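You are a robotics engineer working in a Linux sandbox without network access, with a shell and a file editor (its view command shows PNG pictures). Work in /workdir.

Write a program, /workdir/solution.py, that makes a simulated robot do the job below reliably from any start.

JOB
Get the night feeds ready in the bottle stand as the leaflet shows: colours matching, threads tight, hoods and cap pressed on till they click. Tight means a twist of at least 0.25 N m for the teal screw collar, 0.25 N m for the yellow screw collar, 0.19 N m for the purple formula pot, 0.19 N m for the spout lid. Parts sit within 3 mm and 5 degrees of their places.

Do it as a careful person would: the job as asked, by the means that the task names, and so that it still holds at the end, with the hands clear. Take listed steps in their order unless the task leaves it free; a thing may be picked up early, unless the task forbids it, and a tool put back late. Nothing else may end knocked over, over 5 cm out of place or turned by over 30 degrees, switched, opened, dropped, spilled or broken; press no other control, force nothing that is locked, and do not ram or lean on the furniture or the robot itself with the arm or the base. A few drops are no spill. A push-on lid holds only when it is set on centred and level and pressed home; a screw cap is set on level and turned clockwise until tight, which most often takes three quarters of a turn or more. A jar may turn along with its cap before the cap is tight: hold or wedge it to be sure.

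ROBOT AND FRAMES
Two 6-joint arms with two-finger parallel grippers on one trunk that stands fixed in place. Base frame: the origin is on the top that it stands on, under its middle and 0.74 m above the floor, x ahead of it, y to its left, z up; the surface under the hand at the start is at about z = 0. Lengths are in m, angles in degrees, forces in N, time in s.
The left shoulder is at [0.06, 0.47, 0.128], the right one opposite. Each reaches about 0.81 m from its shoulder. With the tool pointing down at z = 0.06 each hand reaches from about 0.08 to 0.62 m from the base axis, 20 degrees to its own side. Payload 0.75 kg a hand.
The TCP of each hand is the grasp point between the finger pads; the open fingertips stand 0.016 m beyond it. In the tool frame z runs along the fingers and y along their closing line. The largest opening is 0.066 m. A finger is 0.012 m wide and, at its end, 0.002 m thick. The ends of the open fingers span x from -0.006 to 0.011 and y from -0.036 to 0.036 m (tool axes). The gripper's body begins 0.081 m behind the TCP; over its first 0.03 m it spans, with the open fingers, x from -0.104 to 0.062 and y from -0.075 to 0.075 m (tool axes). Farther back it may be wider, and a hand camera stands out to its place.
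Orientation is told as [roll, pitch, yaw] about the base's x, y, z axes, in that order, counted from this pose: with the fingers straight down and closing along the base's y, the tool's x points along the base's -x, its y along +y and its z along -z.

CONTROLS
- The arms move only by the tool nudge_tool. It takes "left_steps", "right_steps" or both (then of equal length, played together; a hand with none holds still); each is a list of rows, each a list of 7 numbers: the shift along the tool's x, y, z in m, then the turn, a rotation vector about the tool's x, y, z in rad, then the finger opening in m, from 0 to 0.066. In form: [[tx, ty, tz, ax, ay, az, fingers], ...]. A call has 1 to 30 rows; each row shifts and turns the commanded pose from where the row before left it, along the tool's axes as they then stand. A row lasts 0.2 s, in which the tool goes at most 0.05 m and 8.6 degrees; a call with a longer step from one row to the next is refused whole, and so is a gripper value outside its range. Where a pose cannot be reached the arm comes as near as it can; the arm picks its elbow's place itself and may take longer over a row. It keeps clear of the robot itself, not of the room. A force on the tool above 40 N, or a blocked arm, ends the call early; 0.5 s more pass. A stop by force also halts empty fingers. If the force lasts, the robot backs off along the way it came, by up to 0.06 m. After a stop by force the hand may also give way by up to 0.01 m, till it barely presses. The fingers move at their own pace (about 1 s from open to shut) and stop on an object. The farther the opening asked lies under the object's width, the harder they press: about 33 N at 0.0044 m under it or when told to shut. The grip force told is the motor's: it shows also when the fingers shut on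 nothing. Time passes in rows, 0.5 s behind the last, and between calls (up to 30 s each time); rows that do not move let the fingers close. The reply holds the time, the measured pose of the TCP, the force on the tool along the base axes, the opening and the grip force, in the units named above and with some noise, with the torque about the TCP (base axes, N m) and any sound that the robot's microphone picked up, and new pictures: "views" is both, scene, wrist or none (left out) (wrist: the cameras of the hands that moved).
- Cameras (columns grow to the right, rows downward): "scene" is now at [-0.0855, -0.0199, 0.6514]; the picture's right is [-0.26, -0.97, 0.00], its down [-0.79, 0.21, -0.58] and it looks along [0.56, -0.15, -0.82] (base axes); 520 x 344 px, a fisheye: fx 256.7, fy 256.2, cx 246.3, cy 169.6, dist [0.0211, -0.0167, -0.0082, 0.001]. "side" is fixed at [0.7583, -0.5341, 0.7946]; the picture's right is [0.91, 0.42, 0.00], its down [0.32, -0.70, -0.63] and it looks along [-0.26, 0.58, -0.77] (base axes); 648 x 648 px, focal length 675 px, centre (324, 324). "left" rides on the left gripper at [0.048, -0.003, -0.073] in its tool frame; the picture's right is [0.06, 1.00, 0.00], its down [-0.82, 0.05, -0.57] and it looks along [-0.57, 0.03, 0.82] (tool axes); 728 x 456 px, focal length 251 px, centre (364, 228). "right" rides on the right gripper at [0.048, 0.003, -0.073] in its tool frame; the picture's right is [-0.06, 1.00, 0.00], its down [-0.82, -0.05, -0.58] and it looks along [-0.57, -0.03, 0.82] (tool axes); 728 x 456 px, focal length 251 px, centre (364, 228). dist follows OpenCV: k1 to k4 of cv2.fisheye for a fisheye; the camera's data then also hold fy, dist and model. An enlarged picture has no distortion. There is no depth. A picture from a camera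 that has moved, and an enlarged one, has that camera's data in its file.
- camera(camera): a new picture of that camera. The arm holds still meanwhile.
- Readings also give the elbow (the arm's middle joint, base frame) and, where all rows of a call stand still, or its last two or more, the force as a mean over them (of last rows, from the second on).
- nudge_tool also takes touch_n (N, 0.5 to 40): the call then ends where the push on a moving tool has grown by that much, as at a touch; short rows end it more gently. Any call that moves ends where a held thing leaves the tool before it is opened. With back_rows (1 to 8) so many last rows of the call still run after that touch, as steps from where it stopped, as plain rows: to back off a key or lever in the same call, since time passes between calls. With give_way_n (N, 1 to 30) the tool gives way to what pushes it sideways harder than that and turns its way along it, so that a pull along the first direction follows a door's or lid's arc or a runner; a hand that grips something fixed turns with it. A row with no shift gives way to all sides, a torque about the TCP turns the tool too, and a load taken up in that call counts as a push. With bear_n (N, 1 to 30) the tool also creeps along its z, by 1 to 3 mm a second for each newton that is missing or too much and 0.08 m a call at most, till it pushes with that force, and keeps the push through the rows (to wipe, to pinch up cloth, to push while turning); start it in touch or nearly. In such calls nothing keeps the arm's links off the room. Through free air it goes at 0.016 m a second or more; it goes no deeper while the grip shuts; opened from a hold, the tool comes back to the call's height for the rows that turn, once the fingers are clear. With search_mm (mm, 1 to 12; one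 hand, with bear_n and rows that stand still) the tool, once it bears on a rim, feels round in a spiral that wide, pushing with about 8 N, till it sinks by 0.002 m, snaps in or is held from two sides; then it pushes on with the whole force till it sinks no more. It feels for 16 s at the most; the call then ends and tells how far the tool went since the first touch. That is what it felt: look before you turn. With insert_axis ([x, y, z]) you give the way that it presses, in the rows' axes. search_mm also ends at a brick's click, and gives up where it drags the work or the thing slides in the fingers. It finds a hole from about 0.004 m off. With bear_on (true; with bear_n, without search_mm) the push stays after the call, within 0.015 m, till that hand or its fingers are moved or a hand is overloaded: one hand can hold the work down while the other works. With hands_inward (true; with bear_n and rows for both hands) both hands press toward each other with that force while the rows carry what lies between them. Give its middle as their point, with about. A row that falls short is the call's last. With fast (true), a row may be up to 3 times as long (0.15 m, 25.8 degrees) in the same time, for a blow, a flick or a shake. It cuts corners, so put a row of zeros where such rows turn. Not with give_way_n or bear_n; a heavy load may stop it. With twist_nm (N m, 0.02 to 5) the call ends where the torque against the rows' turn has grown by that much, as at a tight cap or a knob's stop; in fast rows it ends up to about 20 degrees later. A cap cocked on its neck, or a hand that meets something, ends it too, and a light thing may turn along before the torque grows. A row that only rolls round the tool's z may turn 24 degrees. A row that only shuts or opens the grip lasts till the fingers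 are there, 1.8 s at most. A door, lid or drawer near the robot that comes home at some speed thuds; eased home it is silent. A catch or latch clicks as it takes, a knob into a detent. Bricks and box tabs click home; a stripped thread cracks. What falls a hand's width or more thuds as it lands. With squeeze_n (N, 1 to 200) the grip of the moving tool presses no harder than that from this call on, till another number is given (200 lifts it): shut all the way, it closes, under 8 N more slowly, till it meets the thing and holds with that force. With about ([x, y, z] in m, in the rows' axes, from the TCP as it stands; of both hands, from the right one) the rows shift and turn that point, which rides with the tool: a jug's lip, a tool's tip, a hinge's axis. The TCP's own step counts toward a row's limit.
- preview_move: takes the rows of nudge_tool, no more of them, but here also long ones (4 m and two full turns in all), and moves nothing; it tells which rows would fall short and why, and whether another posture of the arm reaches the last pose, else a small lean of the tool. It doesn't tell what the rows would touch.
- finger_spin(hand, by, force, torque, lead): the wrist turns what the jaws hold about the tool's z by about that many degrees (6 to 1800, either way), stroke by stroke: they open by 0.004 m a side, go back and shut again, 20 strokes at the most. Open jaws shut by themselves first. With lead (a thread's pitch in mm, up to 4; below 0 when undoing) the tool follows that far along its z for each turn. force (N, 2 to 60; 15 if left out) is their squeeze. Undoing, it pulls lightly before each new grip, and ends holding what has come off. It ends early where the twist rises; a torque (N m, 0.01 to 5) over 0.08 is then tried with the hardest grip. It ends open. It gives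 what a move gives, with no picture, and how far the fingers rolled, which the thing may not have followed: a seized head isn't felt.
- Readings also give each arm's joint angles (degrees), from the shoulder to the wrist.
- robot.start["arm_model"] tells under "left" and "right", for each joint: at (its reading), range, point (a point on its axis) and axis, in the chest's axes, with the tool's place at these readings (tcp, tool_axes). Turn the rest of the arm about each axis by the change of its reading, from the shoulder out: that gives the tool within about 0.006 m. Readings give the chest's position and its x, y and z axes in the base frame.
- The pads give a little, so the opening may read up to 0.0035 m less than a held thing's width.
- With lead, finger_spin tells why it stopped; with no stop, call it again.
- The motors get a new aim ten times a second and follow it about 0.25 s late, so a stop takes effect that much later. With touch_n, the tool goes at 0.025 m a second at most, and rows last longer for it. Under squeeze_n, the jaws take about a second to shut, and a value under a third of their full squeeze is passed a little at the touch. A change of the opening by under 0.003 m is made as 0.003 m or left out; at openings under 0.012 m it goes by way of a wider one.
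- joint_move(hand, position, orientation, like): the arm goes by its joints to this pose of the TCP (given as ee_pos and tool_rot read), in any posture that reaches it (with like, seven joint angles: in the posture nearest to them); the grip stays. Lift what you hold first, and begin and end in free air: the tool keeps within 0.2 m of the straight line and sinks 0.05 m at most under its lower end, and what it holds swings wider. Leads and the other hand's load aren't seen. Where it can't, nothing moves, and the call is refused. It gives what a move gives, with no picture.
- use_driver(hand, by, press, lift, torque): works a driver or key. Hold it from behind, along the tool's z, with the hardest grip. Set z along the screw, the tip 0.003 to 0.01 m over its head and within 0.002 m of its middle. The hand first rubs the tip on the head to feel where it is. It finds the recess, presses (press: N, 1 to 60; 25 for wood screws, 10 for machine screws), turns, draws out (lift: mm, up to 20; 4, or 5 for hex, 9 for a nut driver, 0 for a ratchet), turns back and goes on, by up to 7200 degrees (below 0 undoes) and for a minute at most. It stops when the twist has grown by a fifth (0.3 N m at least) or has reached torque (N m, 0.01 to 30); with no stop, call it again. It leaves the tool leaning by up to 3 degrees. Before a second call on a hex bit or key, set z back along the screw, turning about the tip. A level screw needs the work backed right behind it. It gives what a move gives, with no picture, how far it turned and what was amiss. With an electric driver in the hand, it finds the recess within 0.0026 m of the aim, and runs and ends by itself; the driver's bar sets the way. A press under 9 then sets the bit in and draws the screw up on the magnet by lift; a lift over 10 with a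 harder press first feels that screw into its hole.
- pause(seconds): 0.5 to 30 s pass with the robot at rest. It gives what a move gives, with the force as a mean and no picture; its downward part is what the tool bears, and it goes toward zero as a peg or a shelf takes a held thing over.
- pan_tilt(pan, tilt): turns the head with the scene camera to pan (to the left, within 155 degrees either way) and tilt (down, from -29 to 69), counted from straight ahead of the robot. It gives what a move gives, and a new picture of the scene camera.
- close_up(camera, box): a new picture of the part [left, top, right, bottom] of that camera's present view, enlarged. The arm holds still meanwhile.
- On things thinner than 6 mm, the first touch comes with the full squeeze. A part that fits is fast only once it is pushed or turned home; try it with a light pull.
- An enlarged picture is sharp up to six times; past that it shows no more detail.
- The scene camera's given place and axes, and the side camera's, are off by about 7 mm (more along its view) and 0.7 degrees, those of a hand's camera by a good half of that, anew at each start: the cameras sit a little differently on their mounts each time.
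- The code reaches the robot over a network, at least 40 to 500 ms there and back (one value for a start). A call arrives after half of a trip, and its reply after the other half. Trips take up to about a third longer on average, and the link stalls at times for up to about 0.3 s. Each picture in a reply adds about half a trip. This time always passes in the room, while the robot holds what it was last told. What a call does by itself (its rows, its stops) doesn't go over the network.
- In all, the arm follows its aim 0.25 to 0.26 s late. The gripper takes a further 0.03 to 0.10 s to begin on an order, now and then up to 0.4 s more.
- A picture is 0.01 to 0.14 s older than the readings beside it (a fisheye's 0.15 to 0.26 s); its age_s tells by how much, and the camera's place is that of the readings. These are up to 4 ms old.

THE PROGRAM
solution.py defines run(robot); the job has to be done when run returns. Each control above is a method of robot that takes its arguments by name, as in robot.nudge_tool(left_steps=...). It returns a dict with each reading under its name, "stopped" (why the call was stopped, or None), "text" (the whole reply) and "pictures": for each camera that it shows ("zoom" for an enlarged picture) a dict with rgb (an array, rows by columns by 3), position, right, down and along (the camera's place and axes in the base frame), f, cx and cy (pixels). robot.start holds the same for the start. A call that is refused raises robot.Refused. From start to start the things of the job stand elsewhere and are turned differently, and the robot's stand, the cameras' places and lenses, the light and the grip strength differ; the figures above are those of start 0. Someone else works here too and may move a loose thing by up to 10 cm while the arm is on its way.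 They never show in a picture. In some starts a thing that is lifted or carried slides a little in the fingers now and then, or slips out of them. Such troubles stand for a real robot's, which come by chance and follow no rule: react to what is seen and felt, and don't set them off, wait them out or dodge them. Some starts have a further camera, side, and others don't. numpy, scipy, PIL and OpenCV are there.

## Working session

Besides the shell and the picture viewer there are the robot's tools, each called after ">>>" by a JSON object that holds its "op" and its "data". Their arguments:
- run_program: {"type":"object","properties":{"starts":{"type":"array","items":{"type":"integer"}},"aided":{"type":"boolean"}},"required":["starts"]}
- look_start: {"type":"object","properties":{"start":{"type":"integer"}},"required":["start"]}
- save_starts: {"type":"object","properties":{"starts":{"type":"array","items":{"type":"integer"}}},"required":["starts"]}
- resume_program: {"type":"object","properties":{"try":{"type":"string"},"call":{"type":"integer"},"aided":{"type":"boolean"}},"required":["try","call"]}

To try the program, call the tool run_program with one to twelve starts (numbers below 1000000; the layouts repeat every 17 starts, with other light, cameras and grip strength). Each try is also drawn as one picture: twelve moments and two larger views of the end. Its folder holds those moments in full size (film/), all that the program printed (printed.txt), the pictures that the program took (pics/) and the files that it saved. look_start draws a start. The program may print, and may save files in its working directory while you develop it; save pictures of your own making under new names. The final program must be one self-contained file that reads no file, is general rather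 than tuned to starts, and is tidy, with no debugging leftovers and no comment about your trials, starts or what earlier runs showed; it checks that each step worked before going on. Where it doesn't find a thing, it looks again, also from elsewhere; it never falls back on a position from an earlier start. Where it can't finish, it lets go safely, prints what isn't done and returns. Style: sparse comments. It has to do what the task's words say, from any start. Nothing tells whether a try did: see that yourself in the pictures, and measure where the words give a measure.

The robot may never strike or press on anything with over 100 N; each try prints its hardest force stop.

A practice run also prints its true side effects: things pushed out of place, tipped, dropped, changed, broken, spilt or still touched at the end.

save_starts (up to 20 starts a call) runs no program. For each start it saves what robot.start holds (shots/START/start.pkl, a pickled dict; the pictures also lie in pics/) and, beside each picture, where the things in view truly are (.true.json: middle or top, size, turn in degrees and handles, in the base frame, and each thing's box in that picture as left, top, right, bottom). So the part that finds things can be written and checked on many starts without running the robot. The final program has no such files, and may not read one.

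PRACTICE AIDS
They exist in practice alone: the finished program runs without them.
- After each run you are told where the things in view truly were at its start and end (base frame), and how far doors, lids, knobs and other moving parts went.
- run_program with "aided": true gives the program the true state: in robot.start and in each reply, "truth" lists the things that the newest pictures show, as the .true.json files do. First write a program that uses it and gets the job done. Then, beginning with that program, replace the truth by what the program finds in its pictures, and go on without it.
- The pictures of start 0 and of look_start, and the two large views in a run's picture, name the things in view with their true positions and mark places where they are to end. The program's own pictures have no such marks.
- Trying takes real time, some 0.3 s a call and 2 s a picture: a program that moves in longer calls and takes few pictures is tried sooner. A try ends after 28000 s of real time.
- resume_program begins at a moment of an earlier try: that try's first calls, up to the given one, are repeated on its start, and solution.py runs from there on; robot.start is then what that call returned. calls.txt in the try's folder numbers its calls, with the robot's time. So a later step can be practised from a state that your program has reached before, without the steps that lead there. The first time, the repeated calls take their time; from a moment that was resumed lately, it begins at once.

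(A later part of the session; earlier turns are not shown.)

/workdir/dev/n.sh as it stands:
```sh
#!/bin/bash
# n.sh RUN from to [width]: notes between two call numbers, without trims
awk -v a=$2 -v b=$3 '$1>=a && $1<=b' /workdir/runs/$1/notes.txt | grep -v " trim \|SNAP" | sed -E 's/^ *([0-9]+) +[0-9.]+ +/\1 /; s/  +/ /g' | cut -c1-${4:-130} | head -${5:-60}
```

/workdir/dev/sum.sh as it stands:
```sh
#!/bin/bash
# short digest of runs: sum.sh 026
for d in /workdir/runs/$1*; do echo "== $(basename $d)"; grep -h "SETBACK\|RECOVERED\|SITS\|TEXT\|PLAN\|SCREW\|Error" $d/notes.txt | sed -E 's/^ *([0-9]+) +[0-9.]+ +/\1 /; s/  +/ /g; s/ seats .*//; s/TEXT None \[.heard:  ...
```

View /workdir/dev/m2.png

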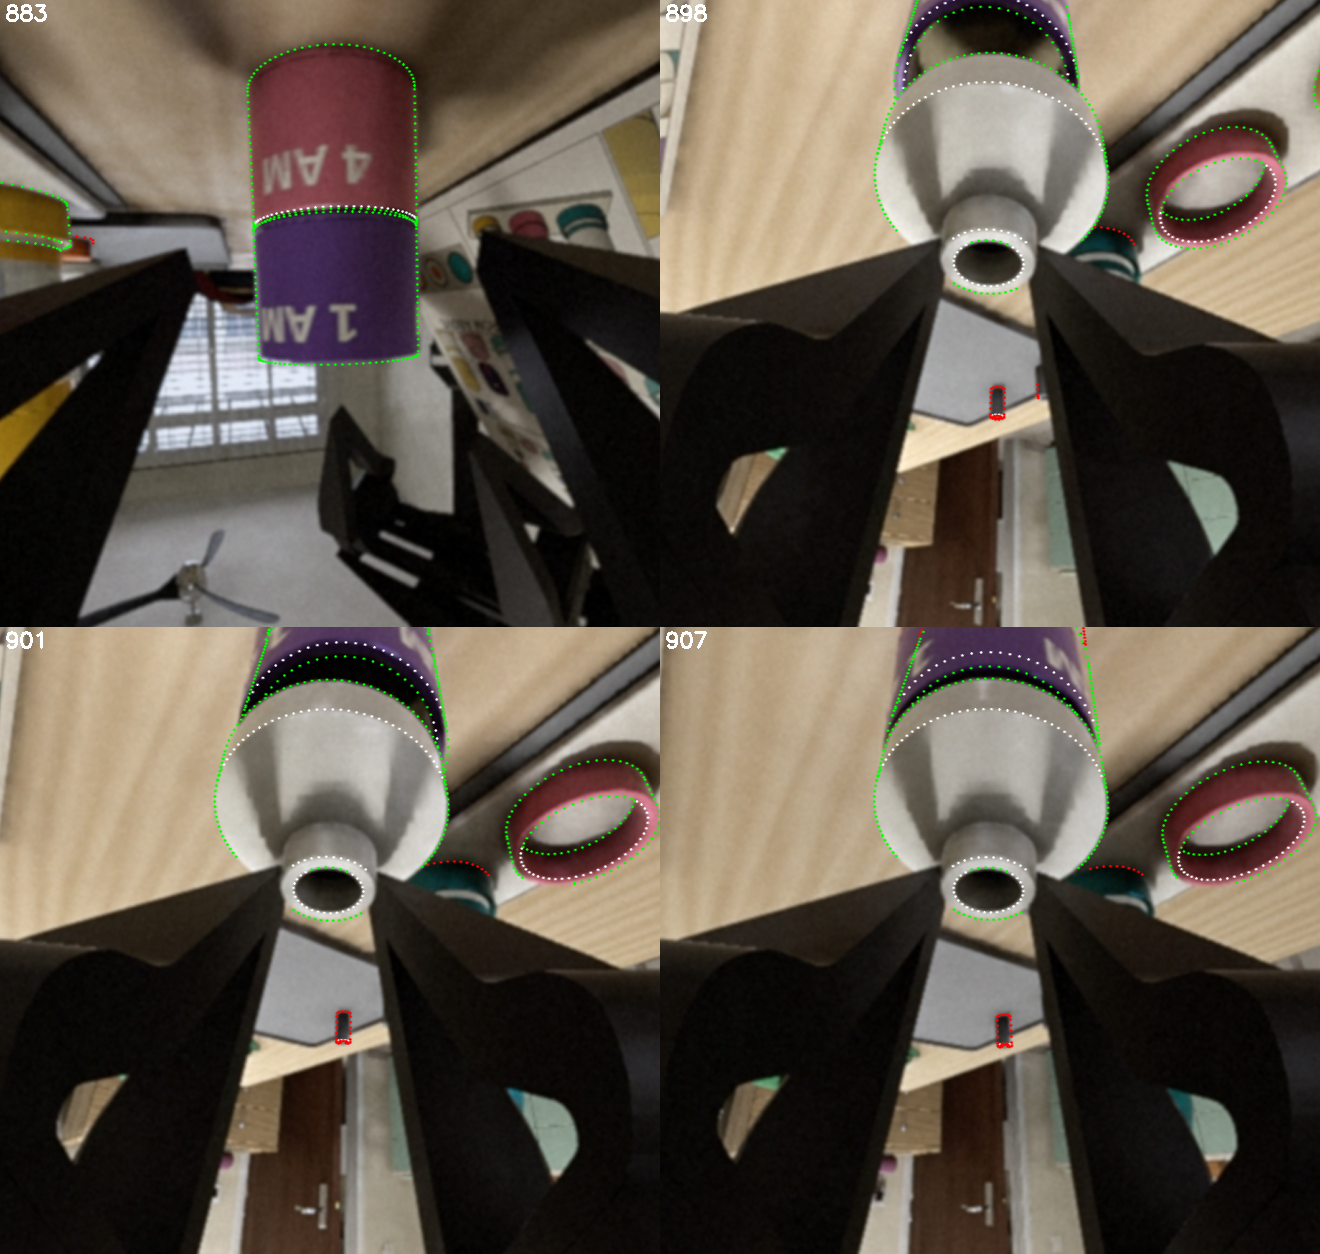

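View /workdir/dev/m.png

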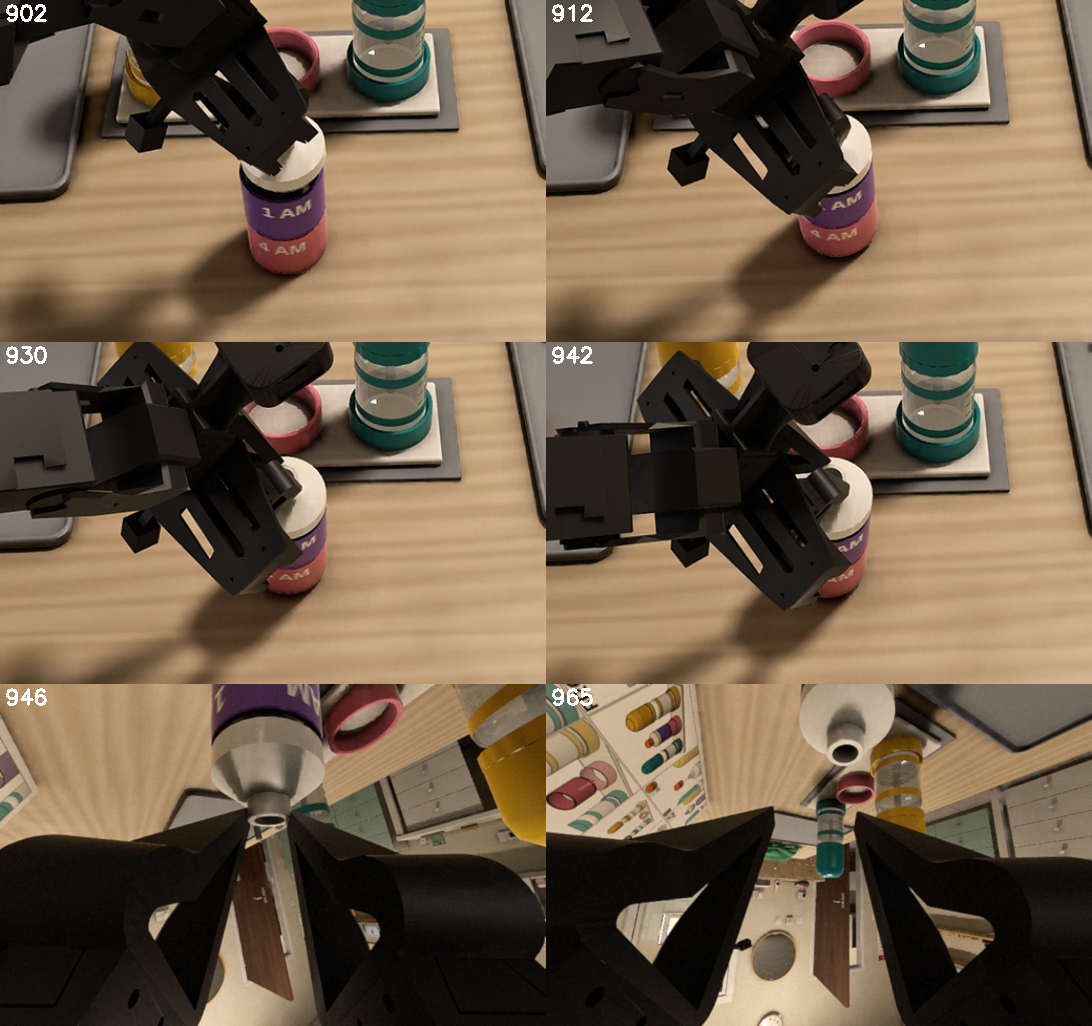

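```bash
cd /workdir; cat src/d_world.py
```

```text
# ---------------------------------------------------------------- where things are

TRAY_FLOOR, STAND_FLOOR = 0.004, 0.0124
SURE = 0.72
UNMATCHED = ("vent", "teat", "top pot", "lid", "cap")
WORK_AREA = np.array([[0.27, -0.56], [0.72, 0.60]])
TABLE_GRID = np.mgrid[0.3:0.5:0.005, -0.36:0.36:0.005, 0:1][..., 0].transpose(1, 2, 0)


def uncertainty(pivot, across, along, tilt):
    """Covariance of a pose in its own frame, tilting about the pivot."""
    lever = np.eye(6)
    lever[:3, 3:] = np.cross(np.eye(3), pivot)
    return lever @ np.diag(np.array([across, across, along, tilt, tilt, 0.0]) ** 2) @ lever.T


def lying_tilt(shape):
    """The tilt at which a shape lies on its side, and how high its origin then is."""
    tilts = DEG * np.arange(60, 136)[:, None]
    r, z = shape.points.T
    sink = (r * np.sin(tilts) - z * np.cos(tilts)).max(1)
    low = np.argmin(sink + 0.5 * shape.height * np.cos(tilts[:, 0]))
    return tilts[low, 0], sink[low]


class Thing:
    """T is the pose of its foot in the frame of its holder: an arm, a thing below it, or the base.
    seen is the share of its edges that the last picture showed, score how surely it was found."""

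    def __init__(self, world, kind, colour):
        self.kind, self.colour, self.shape = kind, colour, SHAPES[kind]
        self.name = f"{colour} {kind}"
        self.below, self.touch, self.rest, self.home = SEATS.get(kind, (None, 0, 0, 0))
        self.at = world.allot(np.zeros(6))
        self.T = self.holder = self.seat = None
        self.seen = self.score = self.turned = 0.0
        self.missed = self.fast = self.tight = False
        world.things.append(self)

    def place(self, x):
        T = self.T @ motion(x[..., self.at])
        return self.holder.place(x) @ T if self.holder else T

    def states(self):
        return np.r_[self.at, self.holder.states()] if self.holder else self.at

    def root(self):
        return self.holder.root() if isinstance(self.holder, Thing) else self

    def gripped(self):
        return self.root().holder is not None

    def fits(self, seat):
        return seat.kind == self.below and (seat.colour == self.colour or self.kind in UNMATCHED)

    def pivot(self):
        """Where it tilts: between the fingers, or else about its middle."""
        in_hand = self.holder and self.root() is self
        return UP * apply(inv(self.T), FINGER_OUTLINE[1:2])[0] if in_hand else self.shape.middle

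    def rests(self, fallen):
        """Poses that the thing may have on the table, at x = y = 0."""
        if self.kind == "ring":
            return [pose(p=UP * STAND_FLOOR)]
        poses = [pose(p=UP * TRAY_FLOOR)]
        if fallen or self.kind == "vent":
            tilt, height = lying_tilt(self.shape)
            poses += [pose(rot_about(2, a) @ rot_about(1, tilt), UP * (height + TRAY_FLOOR))
                      for a in np.arange(24) * math.pi / 12]
        if fallen and self.kind in ("vent", "collar", "hood", "lid", "cap"):
            poses.append(pose(rot_about(1, math.pi), UP * (self.shape.height + TRAY_FLOOR)))
        return poses


class World:
    """A Kalman filter over the poses of the things and the errors of the arms and cameras."""

    def __init__(self):
        self.x, self.P, self.things = np.zeros(0), np.zeros((0, 0)), []
        self.wood = np.full(TABLE_GRID.shape[:2], 0.8)

    def allot(self, sigmas, mean=0.0):
        at = len(self.x) + np.arange(len(sigmas))
        self.x, self.P = np.pad(self.x, (0, len(at))), np.pad(self.P, (0, len(at)))
        self.x[at], self.P[at, at] = mean, np.square(sigmas)
        return at

    def put(self, thing, T, spread, holder=None):
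        thing.T, thing.holder, thing.missed, thing.score = T, holder, False, 1.0
        self.P[thing.at], self.P[:, thing.at] = 0, 0
        self.P[np.ix_(thing.at, thing.at)] = spread

    def loosen(self, thing, across, along, tilt):
        self.P[np.ix_(thing.at, thing.at)] += uncertainty(thing.pivot(), across, along, tilt)

    def fade(self, at, sigmas, kept):
        self.x[at] *= kept
        self.P[at] *= kept
        self.P[:, at] *= kept
        self.P[at, at] += (1 - kept ** 2) * np.square(sigmas)

    def where(self, thing):
        return thing.place(self.x)

    def known(self):
        return [thing for thing in self.things if thing.T is not None]

    def tower(self, thing):
        """The thing and all that sits on it, with their poses in its frame."""
        return [(thing, np.eye(4))] + [(top, part.T @ T) for part in self.known() if part.holder is thing
                                       for top, T in self.tower(part)]

    def column(self, T):
        return [thing for thing in self.known() if norm((self.where(thing) - T)[:2, 3]) < 0.02]

    def fallen(self, thing):
        return thing.T is not None and tilt_of(self.where(thing)) > 15 * DEG

    def sits(self, thing, seat):
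        T = inv(self.where(seat)) @ self.where(thing)
        return (norm(T[:2, 3]) < 4 * MM and tilt_of(T) < 6 * DEG
                and thing.home - 3.5 * MM < T[2, 3] < thing.rest + 3.5 * MM)

    def attach(self, thing, seat):
        """From now on the thing goes where its seat goes; a jar in its ring stays free."""
        thing.seat = seat
        if seat.kind != "ring":
            x, y, z = (inv(self.where(seat)) @ self.where(thing))[:3, 3]
            T = pose(p=(x / 3, y / 3, np.clip(z, thing.home - MM, thing.rest + MM)))
            self.put(thing, T, uncertainty(np.zeros(3), 0.5 * MM, 0.5 * MM, 0.3 * DEG), seat)

    def fasten(self, jar):
        for part, _ in self.tower(jar)[1:]:
            part.fast = True

    def levelled(self, T):
        """Where a thing stands once it is left alone just over the table or a ring's floor; else None."""
        floor = STAND_FLOOR * any(other.kind == "ring" for other in self.column(T))
        if abs(T[2, 3] - floor) < 5 * MM and tilt_of(T) < 6 * DEG:
            return spun_like(pose(p=np.r_[T[:2, 3], floor]), T)
        return None

    def detach(self, thing, doubt):
        T = self.where(thing)
        if thing.kind != "vent" and (level := self.levelled(T)) is not None:
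            self.put(thing, level, uncertainty(np.zeros(3), doubt, 0.4 * MM, 0.1 * DEG))
        else:
            self.put(thing, T, uncertainty(thing.shape.middle, doubt, doubt, 1.3 * DEG * doubt / MM))
        thing.seat = None

    def rock_back(self, T):
        """Jars at this place that a finger has tilted come upright again."""
        for jar in self.column(T):
            if jar.below == "ring" and not jar.holder and tilt_of(jar.T) > 1.3 * DEG:
                if (level := self.levelled(jar.T)) is not None:
                    jar.T = level
                    self.loosen(jar, MM, 0.3 * MM, 0.3 * DEG)

    def relative(self, picture, thing):
        """The thing's pose in the camera frame and its derivative by the state."""
        at = np.union1d(np.r_[picture.camera.at, picture.camera.swell], thing.states())
        x = np.tile(self.x, (len(at) + 1, 1))
        x[1 + np.arange(len(at)), at] += 1e-6
        A = inv(picture.view(x)) @ thing.place(x)
        middle = A[:, :3, :3] @ thing.shape.middle + A[:, :3, 3]
        pixels = picture.f * thing.shape.radius / norm(middle[0])
        A = moved(A, -middle * x[:, picture.camera.swell] / pixels)
        G = np.zeros((6, len(self.x)))
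        G[:, at] = offset(inv(A[0]) @ A[1:]).T / 1e-6
        return A[0], G

    def bodies(self, picture, but=()):
        view = inv(picture.view(self.x))
        bodies = [(thing, view @ self.where(thing)) for thing in self.known() if thing not in but]
        return [(thing, A) for thing, A in bodies if in_view(picture, thing.shape, A)]

    @staticmethod
    def fit_error(picture, thing, A):
        """What a fit to edges gets wrong however many edges it has. A gripped teat is squashed."""
        shape, squashed = thing.shape, thing.kind == "teat" and thing.gripped() and thing.root() is thing
        sight = shape.middle - inv(A)[:3, 3]
        across = (0.8 if squashed else 0.2) * MM + 0.25 * norm(sight) / picture.f
        spread = uncertainty(shape.middle, across, across, 0.4 * DEG + across / shape.bound)
        spread[:3, :3] += np.outer(sight, sight) * (0.003 + 0.7 * across / shape.radius) ** 2
        return spread

    def correct(self, picture, sightings, x0, P0):
        for _ in range(3):
            info, pull = np.zeros_like(P0), np.zeros_like(x0)
            for thing, sighting in sightings:
                A, G = self.relative(picture, thing)
                soften = np.linalg.inv(np.eye(6) + sighting.H @ self.fit_error(picture, thing, A))
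                error = G @ (self.x - x0) - offset(inv(sighting.A) @ A)
                info += G.T @ soften @ sighting.H @ G
                pull += G.T @ soften @ (sighting.g + sighting.H @ error)
            P = np.linalg.solve(np.eye(len(x0)) + P0 @ info, P0)
            self.x, self.P = x0 + P @ pull, (P + P.T) / 2

    def observe(self, picture, but=()):
        """Fits the things in view, the plainest first, and corrects the state by them."""
        def plainness(body):
            thing, A = body
            faint = thing.colour in ("grey", "cream", "white") or thing.gripped()
            return faint, norm(A[:3, 3]) / thing.shape.radius / picture.inside(picture.project(A[:3, 3])).clip(0.3)

        for thing in self.things:
            thing.seen = 0.0
        x0, P0, sightings = self.x.copy(), self.P.copy(), []
        for thing, A in sorted(self.bodies(picture, but), key=plainness):
            if thing.shape.radius * picture.f / norm(A[:3, 3]) < 9:
                continue
            A, G = self.relative(picture, thing)
            spread = G @ self.P @ G.T + self.fit_error(picture, thing, A)
            others = self.bodies(picture, but=[thing])
            for slack, needed in ((0.7, 0.45), (4.0, 0.58)):
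                rocks = thing.kind not in ("ring", "peg")
                loose = uncertainty(thing.pivot(), slack * MM, rocks * slack * MM / 2, rocks * 1.5 * slack * DEG)
                sighting = Sighting(picture, thing, A, spread + loose, others)
                if slack > 1 and not thing.gripped():
                    needed += max(tilt_of(picture.view(self.x) @ sighting.A) - tilt_of(self.where(thing)), 0)
                    needed += max(35 - sighting.edges, 0) / 60
                if sighting.edges < 15 or sighting.support > needed:
                    break
            if sighting.edges < 15 or sighting.support <= needed:
                glare = thing.kind == "bottle" and abs(unit(inv(A)[:3, 3] - thing.shape.middle)[2]) > 0.8
                thing.missed |= sighting.edges > 40 and sighting.support < 0.3 and not glare
                continue
            shift = offset(inv(A) @ sighting.A)
            if shift @ np.linalg.solve(np.eye(6) + sighting.H @ spread, sighting.H @ shift) > 25:
                root = thing.root()
                if any(other.root() is root for other, _ in sightings):
                    continue
                P0[np.ix_(root.at, root.at)] += 2 * loose
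            thing.seen, sure = sighting.support, sighting.support * (sighting.edges > 25)
            thing.missed &= sure < 0.6
            thing.root().missed &= sure < 0.72
            sightings.append((thing, sighting))
            self.correct(picture, sightings, x0, P0)
        for thing in self.known():
            thing.T = thing.T @ motion(self.x[thing.at])
            self.x[thing.at] = 0

    def on_table(self, picture, thing, rest, pixel, level=0.5):
        """The resting pose, slid so that the axis at this share of the height shows at the pixel."""
        C = picture.view(self.x)
        ray = C[:3, :3] @ picture.rays(pixel)
        point = rest[:3, 2] * level * thing.shape.height + rest[:3, 3]
        return moved(rest, C[:3, 3] + ray * (point[2] - C[2, 3]) / min(ray[2], -1e-3) - point)

    def blobs(self, picture, thing, like, least, most):
        """Pixels of the patches of a mask that lie in the work area, off the stand, and have a fitting area."""
        _, _, sizes, centres = cv2.connectedComponentsWithStats((like > 0.5).astype(np.uint8))
        eye = picture.view(self.x)[:3, 3]
        stand = [self.where(ring)[:3, 3] for ring in self.known() if ring.kind == "ring" != thing.kind]
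        for size, centre in zip(sizes[1:, cv2.CC_STAT_AREA], centres[1:]):
            spot = self.on_table(picture, thing, pose(), centre)[:3, 3]
            area = size * (norm(spot - eye) / picture.f / MM) ** 2
            if (least < area < most and np.all((spot[:2] > WORK_AREA[0]) & (spot[:2] < WORK_AREA[1]))
                    and all(norm(spot - ring) > 0.065 for ring in stand)):
                yield centre

    def floor_under(self, picture, T, radius):
        """The height of the top around a thing, or None where tray and table both show."""
        a = np.arange(32) * math.pi / 16
        around = np.c_[T[:2, 3] + (radius + 8 * MM) * np.c_[np.cos(a), np.sin(a)], 0 * a]
        uv = picture.project(apply(inv(picture.view(self.x)), around))
        grey, wood = [picture.sample(picture.likeness(c), uv).sum() for c in ("grey", "wood")]
        return TRAY_FLOOR if grey > 2.5 * wood + 4 else 0.0 if wood > 4 * grey + 4 else None

    def map_table(self, picture):
        """Notes where a picture shows the bare wooden table, and where it does not."""
        points = apply(inv(picture.view(self.x)), TABLE_GRID.reshape(-1, 3))
        uv = picture.project(points)
        shown = picture.inside(uv) & (nearest_hits(picture.rays(uv), self.bodies(picture))[1] < 0)
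        self.wood.flat[shown] = picture.sample(picture.likeness("wood"), uv[shown, None])[:, 0]

    def bare(self, points):
        cells = np.rint((points - TABLE_GRID[0, 0])[..., :2] / 0.005).astype(int)
        return self.wood[cells[..., 0], cells[..., 1]]

    def unexplained(self, picture, like, others):
        uv = np.argwhere(like > 0.1)[:, ::-1]
        _, who, _ = nearest_hits(picture.rays(uv.astype(float)), others)
        taken = picture.covered.copy()
        taken[uv[who >= 0, 1], uv[who >= 0, 0]] = 1
        return like * (1 - cv2.dilate(taken, np.ones((3, 3))))

    def on_top(self, picture, thing, others, fallen):
        """Poses on the table or a tray that fit the picture's patches of the thing's colour."""
        view, shape = inv(picture.view(self.x)), thing.shape
        like = self.unexplained(picture, picture.likeness(thing.colour), others)
        for centre in self.blobs(picture, thing, like, 80, 12000):
            tried = []
            for rest in thing.rests(fallen):
                A = view @ self.on_table(picture, thing, rest, centre)
                if in_view(picture, shape, A):
                    score, shift = match_colour(picture, thing, A, others, 0.7 * shape.bound)
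                    tried.append((score, rest, centre + shift))
            for score, rest, pixel in tried[:1] + sorted(tried[1:], key=lambda t: -t[0])[:3]:
                T = self.on_table(picture, thing, rest, pixel)
                if tilt_of(T) > 20 * DEG:
                    yield score, T, uncertainty(shape.middle, 3 * MM, 3 * MM, 7 * DEG)
                    continue
                floor = STAND_FLOOR if thing.kind == "ring" else self.floor_under(picture, T, shape.radius)
                T = self.on_table(picture, thing, pose(p=UP * (2 * MM if floor is None else floor)), pixel)
                up, tilt = (2, 2) if floor is None or thing.kind == "vent" else (0.3, 0.1)
                yield score, T, uncertainty(shape.middle, 5 * MM, up * MM, tilt * DEG)

    def near_seats(self, picture, thing, others, fallen):
        """Poses of a thing that has gone astray: as before, or level or askew on a seat."""
        view, shape, poses = inv(picture.view(self.x)), thing.shape, [self.where(thing)]
        for seat in filter(thing.fits, self.known()):
            T = along(self.where(seat), thing.rest)
            poses += [T] + [along(T, 0.15 * shape.radius + shape.height / 2)
                            @ along(pose(rot(tilt * DEG * rot_about(2, a)[0])), -shape.height / 2)
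                            for tilt, count in ((15, 6), (38, 10), (62, 14)) if fallen
                            for a in np.arange(count) * math.tau / count]
        spread, tried = uncertainty(shape.middle, 3 * MM, 2 * MM, 2 * DEG) * (1 + 5 * fallen), []
        for T in poses:
            if in_view(picture, shape, view @ T):
                score, shift = match_colour(picture, thing, view @ T, others, 0.6 * shape.bound if fallen else 5 * MM)
                pixel = picture.project(apply(view @ T, shape.middle[None]))[0] + shift
                tried.append((1.1 * score, self.on_table(picture, thing, T, pixel) if fallen else T, spread))
        return sorted(tried, key=lambda t: -t[0])[:10]

    def right_way_round(self, picture, bottle, A, others):
        """A lying bottle's bands fit either way round; its glass and what is screwed to it do not."""
        def support(A):
            parts = [(GLASS, A)] + [(part, A @ T) for part, T in self.tower(bottle) if part.fast]
            return sum(Sighting(picture, part, B, uncertainty(part.shape.middle, 0.5 * MM, 0.5 * MM, 0.5 * DEG),
                                others + parts[:i] + parts[i + 1:]).support for i, (part, B) in enumerate(parts))

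        return max(A, A @ END_FOR_END, key=support)

    def candidates(self, picture, thing, fallen):
        """Score, pose and covariance for each place where a picture may show the thing."""
        C, others = picture.view(self.x), self.bodies(picture, but=[part for part, _ in self.tower(thing)])
        for source in (self.on_top,) if thing.T is None else (self.on_top, self.near_seats):
            for score, T, spread in source(picture, thing, others, fallen):
                if score > 0.3:
                    sighting = Sighting(picture, thing, inv(C) @ T, spread, others)
                    A, tilt = sighting.A, tilt_of(C @ sighting.A) / DEG
                    whole = picture.inside(picture.project(apply(A, thing.shape.skin))).mean()
                    likely = 0.78 if tilt > 150 else 0.9 if tilt > 20 and thing.kind != "vent" else 1.0
                    if thing.kind == "bottle" and tilt > 75:
                        A = self.right_way_round(picture, thing, A, others)
                    yield likely * math.sqrt(score * sighting.support) * whole, C @ A, spread

    def astray(self):
        return [thing for thing in self.things if thing.kind != "peg" and not thing.fast
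                and (thing.score < SURE or thing.missed)]

    def search(self, pictures, fallen, needed):
        """Places the things gone astray that the pictures show, the surest first.
        A doubtful find stays astray, but gives way only to a surer one."""
        wanted, found = self.astray(), {}
        while wanted:
            for thing in wanted:
                if thing not in found:
                    found[thing] = max([c for p in pictures for c in self.candidates(p, thing, fallen)
                                        if thing.missed or c[0] > thing.score],
                                       key=lambda c: c[0], default=(0, pose(), None))
            thing = max(wanted, key=lambda t: found[t][0])
            score, T, spread = found[thing]
            if score < needed:
                break
            change = inv(T) @ self.where(thing) if thing.T is not None else pose(p=UP)
            if norm(change[:3, 3]) < (4 if thing.holder else 8) * MM and tilt_of(change) < 5 * DEG:
                self.loosen(thing, max(norm(change[:2, 3]), MM), MM, DEG)
            else:
                self.put(thing, T, spread + uncertainty(thing.shape.middle, 0.01, 0, 0))
                thing.seat = None
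            thing.score, thing.missed = score, False
            wanted.remove(thing)
            found = {other: best for other, best in found.items() if other.colour != thing.colour
                     and other.T is None and norm(best[1][:3, 3] - T[:3, 3]) > 0.12}

    def find(self, pictures):
        """Brings the whole state up to date with the pictures."""
        for picture in pictures:
            self.observe(picture, but=self.astray())
        for fallen, needed in ((False, SURE), (True, 0.5)):
            before = self.astray()
            self.search(pictures, fallen, needed)
            for picture in pictures if self.astray() != before else []:
                self.observe(picture, but=self.astray())
        self.search_pegs(pictures)
        for picture in pictures:
            self.observe(picture)
        self.note_seats()

    def note_seats(self):
        for thing in self.known():
            if thing.holder is None and not thing.missed:
                thing.seat = None
                for seat in filter(thing.fits, self.known()):
                    if self.sits(thing, seat):
                        self.attach(thing, seat)

    def search_pegs(self, pictures):
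        """Pegs show by their dark bores, or by a vent that stands in them."""
        for peg in [thing for thing in self.things if thing.kind == "peg" and (thing.T is None or thing.missed)]:
            spread, rest = uncertainty(peg.shape.middle, 2 * MM, 0.3 * MM, 0.3 * DEG), pose(p=UP * TRAY_FLOOR)
            found = [(1.0, moved(rest, self.where(vent)[:3, 3] * [1, 1, 0])) for vent in self.known()
                     if vent.kind == "vent" and vent.seat is None and not self.fallen(vent)]
            for picture in pictures:
                C, others, value = picture.view(self.x), self.bodies(picture), picture.hsv[..., 2]
                size = int(13 * MM * picture.f / norm(C[:3, 3] - [0.58, -0.2, 0.04])) | 1
                dip = cv2.morphologyEx(value, cv2.MORPH_BLACKHAT, np.ones((size, size)))
                bores = self.unexplained(picture, 1.0 * (dip > 40) * (value < 55), others)
                for centre in self.blobs(picture, peg, bores, 12, 110):
                    A = inv(C) @ self.on_table(picture, peg, rest, centre, 1.0)
                    sighting = Sighting(picture, peg, A, spread, others)
                    found.append((sighting.support, C @ sighting.A))
            taken = [self.where(other)[:3, 3] for other in self.known() if other.kind == "peg" and not other.missed]
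            found = [(s, T) for s, T in found if s > 0.55 and all(0.06 < norm(T[:3, 3] - p) < 0.1 for p in taken)]
            if found:
                _, T = max(found, key=lambda c: c[0])
                self.put(peg, T, spread + uncertainty(peg.shape.middle, 0.01, 0, 0))
```

```bash
cd /workdir/dev; for r in 142 148; do ./sum.sh 042_start$r | tr '|' '\n' | cut -c1-120 | grep -A12 "top pot l" | head -16; done
```

```text
633:top pot l20 w54 23
=[-0.0 -1.4 38.2] 0.3
SCREW 32.0 l:bas36/60@236+0 r:top51/35@100-88
807:lid l25 w21 24
=[0.2 -2.3 45.0] 7.6
835 SETBACK ('pink', 'lid') the white lid does not sit on the purple top pot
840 RECOVERED astray []
840:lid l35 w21 25
=[0.5 -1.7 45.0] 6.6
868 SETBACK ('pink', 'lid') the white lid does not sit on the purple top pot
873 RECOVERED astray []
SCREW 36.0 r:bas36/60@64+0 l:lid29/35@288-88
1007:base pot l35 w21 23
672:top pot l25 w54 23
=[-0.5 -0.6 38.7] 0.4
SCREW 32.0 l:bas36/60@232+0 r:top51/35@96-88
840:lid l30 w21 24
=[-1.0 8.0 46.6] 0.5
867 SETBACK ('pink', 'lid') the white lid does not sit on the purple top pot
872 RECOVERED astray []
SCREW 37.0 r:bas36/60@64+0 l:lid28/40@296-104
992:base pot l35 w21 23
=[0.1 0.7 -0.0] 0.4
1018:cap l25 w28 22
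=[-0.3 -0.5 29.3] 0.8
1053 <snap>
```

```bash
cd /workdir/dev; ./n.sh 042_start146 872 883 150 100; echo; ./n.sh 042_start142 800 873 135 100 | grep -v "glide\|grip"; echo;  ./n.sh 042_start148 836 872 135 100 | grep -v "glide\|grip"
```

```text
872 grip 0.0 {'squeeze_n': 200} 0.0522 32.0
873 stroke -3 off [-0.5 1.3 0.1] f [6.8 -12.8 1.4] 0.41 -0.24 0.0518 of [-1.6 2.3 6.1]
874 stroke -1 off [-0.5 0.7 0.0] f [1.9 -7.2 0.4] 0.63 -0.39 0.0514 of [-0.9 1.1 5.7]
876 grip 0.066 {} 0.0655 0.1
877 look pot s0.73/205 t0.7 [353.8 46.0 59.8] | pot s0.85/27 t0.7 [354.2 45.9 19.7] 
878 glide 60.0 left [1.7 -1.6 3.2] f [5.0 -8.2 -1.2]
879 look pot s0.75/135 t0.8 [354.0 45.9 59.8] | pot s0.78/47 t0.9 [354.5 45.7 20.0] 
881 look pot s0.51/178 t0.3 [354.6 47.2 60.6] | pot s0.75/168 t0.0 [354.3 47.2 20.9] 
882 glide 60.0 left [0.4 -0.9 0.0] f [7.3 7.3 -4.3]
883 look pot s0.81/114 t0.3 [354.6 47.0 60.3] | pot s0.78/107 t0.0 [354.3 47.1 20.9] 
883 PLAN white lid left 25 w21 24.0

801 look pot s0.64/209 t1.1 [378.1 35.4 60.4] | pot s0.67/37 t1.1 [378.8 35.7 20.7] 
803 look pot s0.76/139 t1.1 [378.2 35.5 60.0] | pot s0.75/45 t1.1 [378.9 35.8 20.8] 
805 look pot s0.62/158 t0.1 [379.5 34.8 60.2] | pot s0.78/168 t0.0 [379.4 34.8 21.1] 
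807 look pot s0.85/114 t0.1 [379.5 34.6 60.0] | pot s0.80/103 t0.0 [379.4 34.6 21.1] 
807 PLAN white lid left 25 w21 24.0
813 look lid s0.86/94 t0.1 [560.4 423.5 23.1] | pot UNSEEN s0.85/114 t0.1 [379.5 34.6 60.0] 
815 look lid s0.86/113 t0.1 [560.4 423.5 23.1] | pot UNSEEN s0.85/114 t0.1 [379.5 34.6 60.0] 
817 look lid s0.86/139 t0.1 [560.4 423.5 23.1] | pot UNSEEN s0.85/114 t0.1 [379.5 34.6 60.0] 
820 look lid s0.85/113 t0.5 [560.5 421.9 51.3] | pot UNSEEN s0.85/114 t0.1 [379.5 34.6 60.0] 
823 look lid s0.80/114 t0.5 [378.1 35.2 129.5] | pot s0.78/81 t2.9 [381.1 34.3 60.7] 
826 look lid s0.83/113 t2.7 [380.6 37.6 108.9] | pot s0.61/88 t4.3 [381.2 34.5 61.1] 
827 watch lid s0.81/48 t2.7 [380.5 37.6 108.8] | pot s0.79/76 t3.8 [380.6 35.2 60.9] 
831 look lid s0.82/113 t3.9 [378.7 36.3 101.1] | pot s0.46/92 t6.8 [380.6 35.3 60.5] 
833 look lid s0.81/147 t0.6 [379.0 36.5 99.9] | pot UNSEEN s0.47/97 t7.3 [380.1 35.8 60.7] 
835 look lid s0.86/92 t0.3 [379.1 36.4 99.9] | pot UNSEEN s0.44/64 t7.9 [379.8 36.3 60.7] 
835 SITS white lid [0.2 -2.3 45.0] 7.6
835 SETBACK ('pink', 'lid') the white lid does not sit on the purple top pot
839 MEM 205 cpu 238
840 RECOVERED astray [] seats [('teal bottle', 'teal ring'), ('yellow bottle', 'yellow ring')]
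840 pot UNSEEN s0.74/86 t6.0 [382.8 33.6 21.4] | lid UNSEEN s0.84/96 t0.3 [379.4 35.9 100.6]
840 PLAN white lid left 35 w21 25.0
843 look lid s0.85/97 t0.3 [379.9 36.0 99.7] | pot UNSEEN s0.45/71 t5.9 [379.7 35.8 60.5] 
845 look lid s0.81/120 t0.2 [379.8 36.0 99.8] | pot s0.47/70 t5.7 [379.9 35.8 60.3] 
847 look lid s0.76/161 t0.1 [379.7 36.0 99.7] | pot s0.55/78 t5.7 [381.2 35.3 60.1] 
850 look lid s0.85/124 t0.4 [379.2 37.3 128.1] | pot s0.50/68 t3.1 [384.1 33.7 60.2] 
853 look lid s0.71/124 t3.0 [384.6 34.4 128.0] | pot UNSEEN s0.36/49 t3.1 [384.2 33.7 60.2] 
855 look lid s0.75/124 t3.0 [382.8 35.9 107.1] | pot s0.64/68 t3.3 [385.5 32.4 60.6] 
856 watch lid s0.87/59 t3.2 [383.5 35.4 106.9] | pot s0.80/69 t3.7 [385.8 33.5 62.3] 
864 look lid s0.74/123 t3.7 [383.4 34.1 100.9] | pot s0.60/76 t7.3 [387.1 32.5 61.7] 
866 look lid s0.69/153 t0.8 [386.8 32.6 100.7] | pot UNSEEN s0.49/50 t7.3 [386.7 32.7 61.7] 
868 look lid s0.84/94 t0.5 [387.0 32.4 100.7] | pot s0.57/52 t7.0 [387.6 31.8 61.6] 
868 SITS white lid [0.5 -1.7 45.0] 6.6
868 SETBACK ('pink', 'lid') the white lid does not sit on the purple top pot
873 RECOVERED astray [] seats [('teal bottle', 'teal ring'), ('yellow bottle', 'yellow ring'), ('white lid', 'purple top pot')]
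873 pot UNSEEN s0.75/71 t4.1 [389.6 31.3 20.5] | lid UNSEEN s0.84/96 t3.9 [385.0 31.6 100.7]
873 SCREW white lid 36.0 r:bas36/60@64+0 l:lid29/35@288-88

836 look pot s0.82/121 t1.2 [376.8 29.5 59.3] | pot s0.79/66 t1.2 [377.2 30.2 21.4] 
838 look pot s0.51/160 t0.1 [377.8 29.9 59.4] | pot s0.76/168 t0.0 [377.8 29.9 21.2] 
839 MEM 198 cpu 250
840 look pot s0.84/124 t0.1 [377.9 29.5 59.5] | pot s0.81/110 t0.0 [377.9 29.5 21.3] 
840 PLAN white lid left 30 w21 24.0
846 look lid s0.85/98 t0.1 [548.5 417.1 22.9] | pot UNSEEN s0.84/124 t0.1 [377.9 29.5 59.5] 
848 look lid s0.85/121 t0.1 [548.5 417.1 22.9] | pot UNSEEN s0.84/124 t0.1 [377.9 29.5 59.5] 
850 look lid s0.86/161 t0.1 [548.5 417.1 22.9] | pot UNSEEN s0.84/124 t0.1 [377.9 29.5 59.5] 
853 look lid s0.83/128 t0.4 [549.2 417.7 54.5] | pot UNSEEN s0.84/124 t0.1 [377.9 29.5 59.5] 
856 look lid s0.74/127 t0.5 [378.6 28.7 129.8] | pot s0.84/45 t0.1 [378.1 29.5 59.5] 
858 look lid s0.79/128 t0.3 [377.5 29.9 108.0] | pot s0.61/78 t2.6 [379.8 28.5 59.9] 
859 watch lid s0.80/45 t0.3 [377.2 29.8 107.8] | pot s0.82/70 t1.9 [378.4 30.0 59.5] 
863 look lid s0.78/132 t1.4 [378.1 29.4 100.4] | pot s0.55/56 t4.0 [381.1 27.9 59.2] 
865 look lid s0.79/158 t0.3 [379.1 30.6 100.1] | pot s0.52/57 t5.4 [382.1 27.7 59.1] 
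867 look lid s0.79/98 t0.3 [379.2 30.7 100.1] | pot UNSEEN s0.34/30 t0.3 [384.6 24.7 59.5] 
867 SITS white lid [-1.0 8.0 46.6] 0.5
867 SETBACK ('pink', 'lid') the white lid does not sit on the purple top pot
872 RECOVERED astray [] seats [('teal bottle', 'teal ring'), ('yellow bottle', 'yellow ring'), ('white lid', 'purple top pot')]
872 pot UNSEEN s0.76/78 t1.2 [381.5 30.5 21.0] | lid UNSEEN s0.86/96 t1.3 [379.5 30.1 100.2]
872 SCREW white lid 37.0 r:bas36/60@64+0 l:lid28/40@296-104
```

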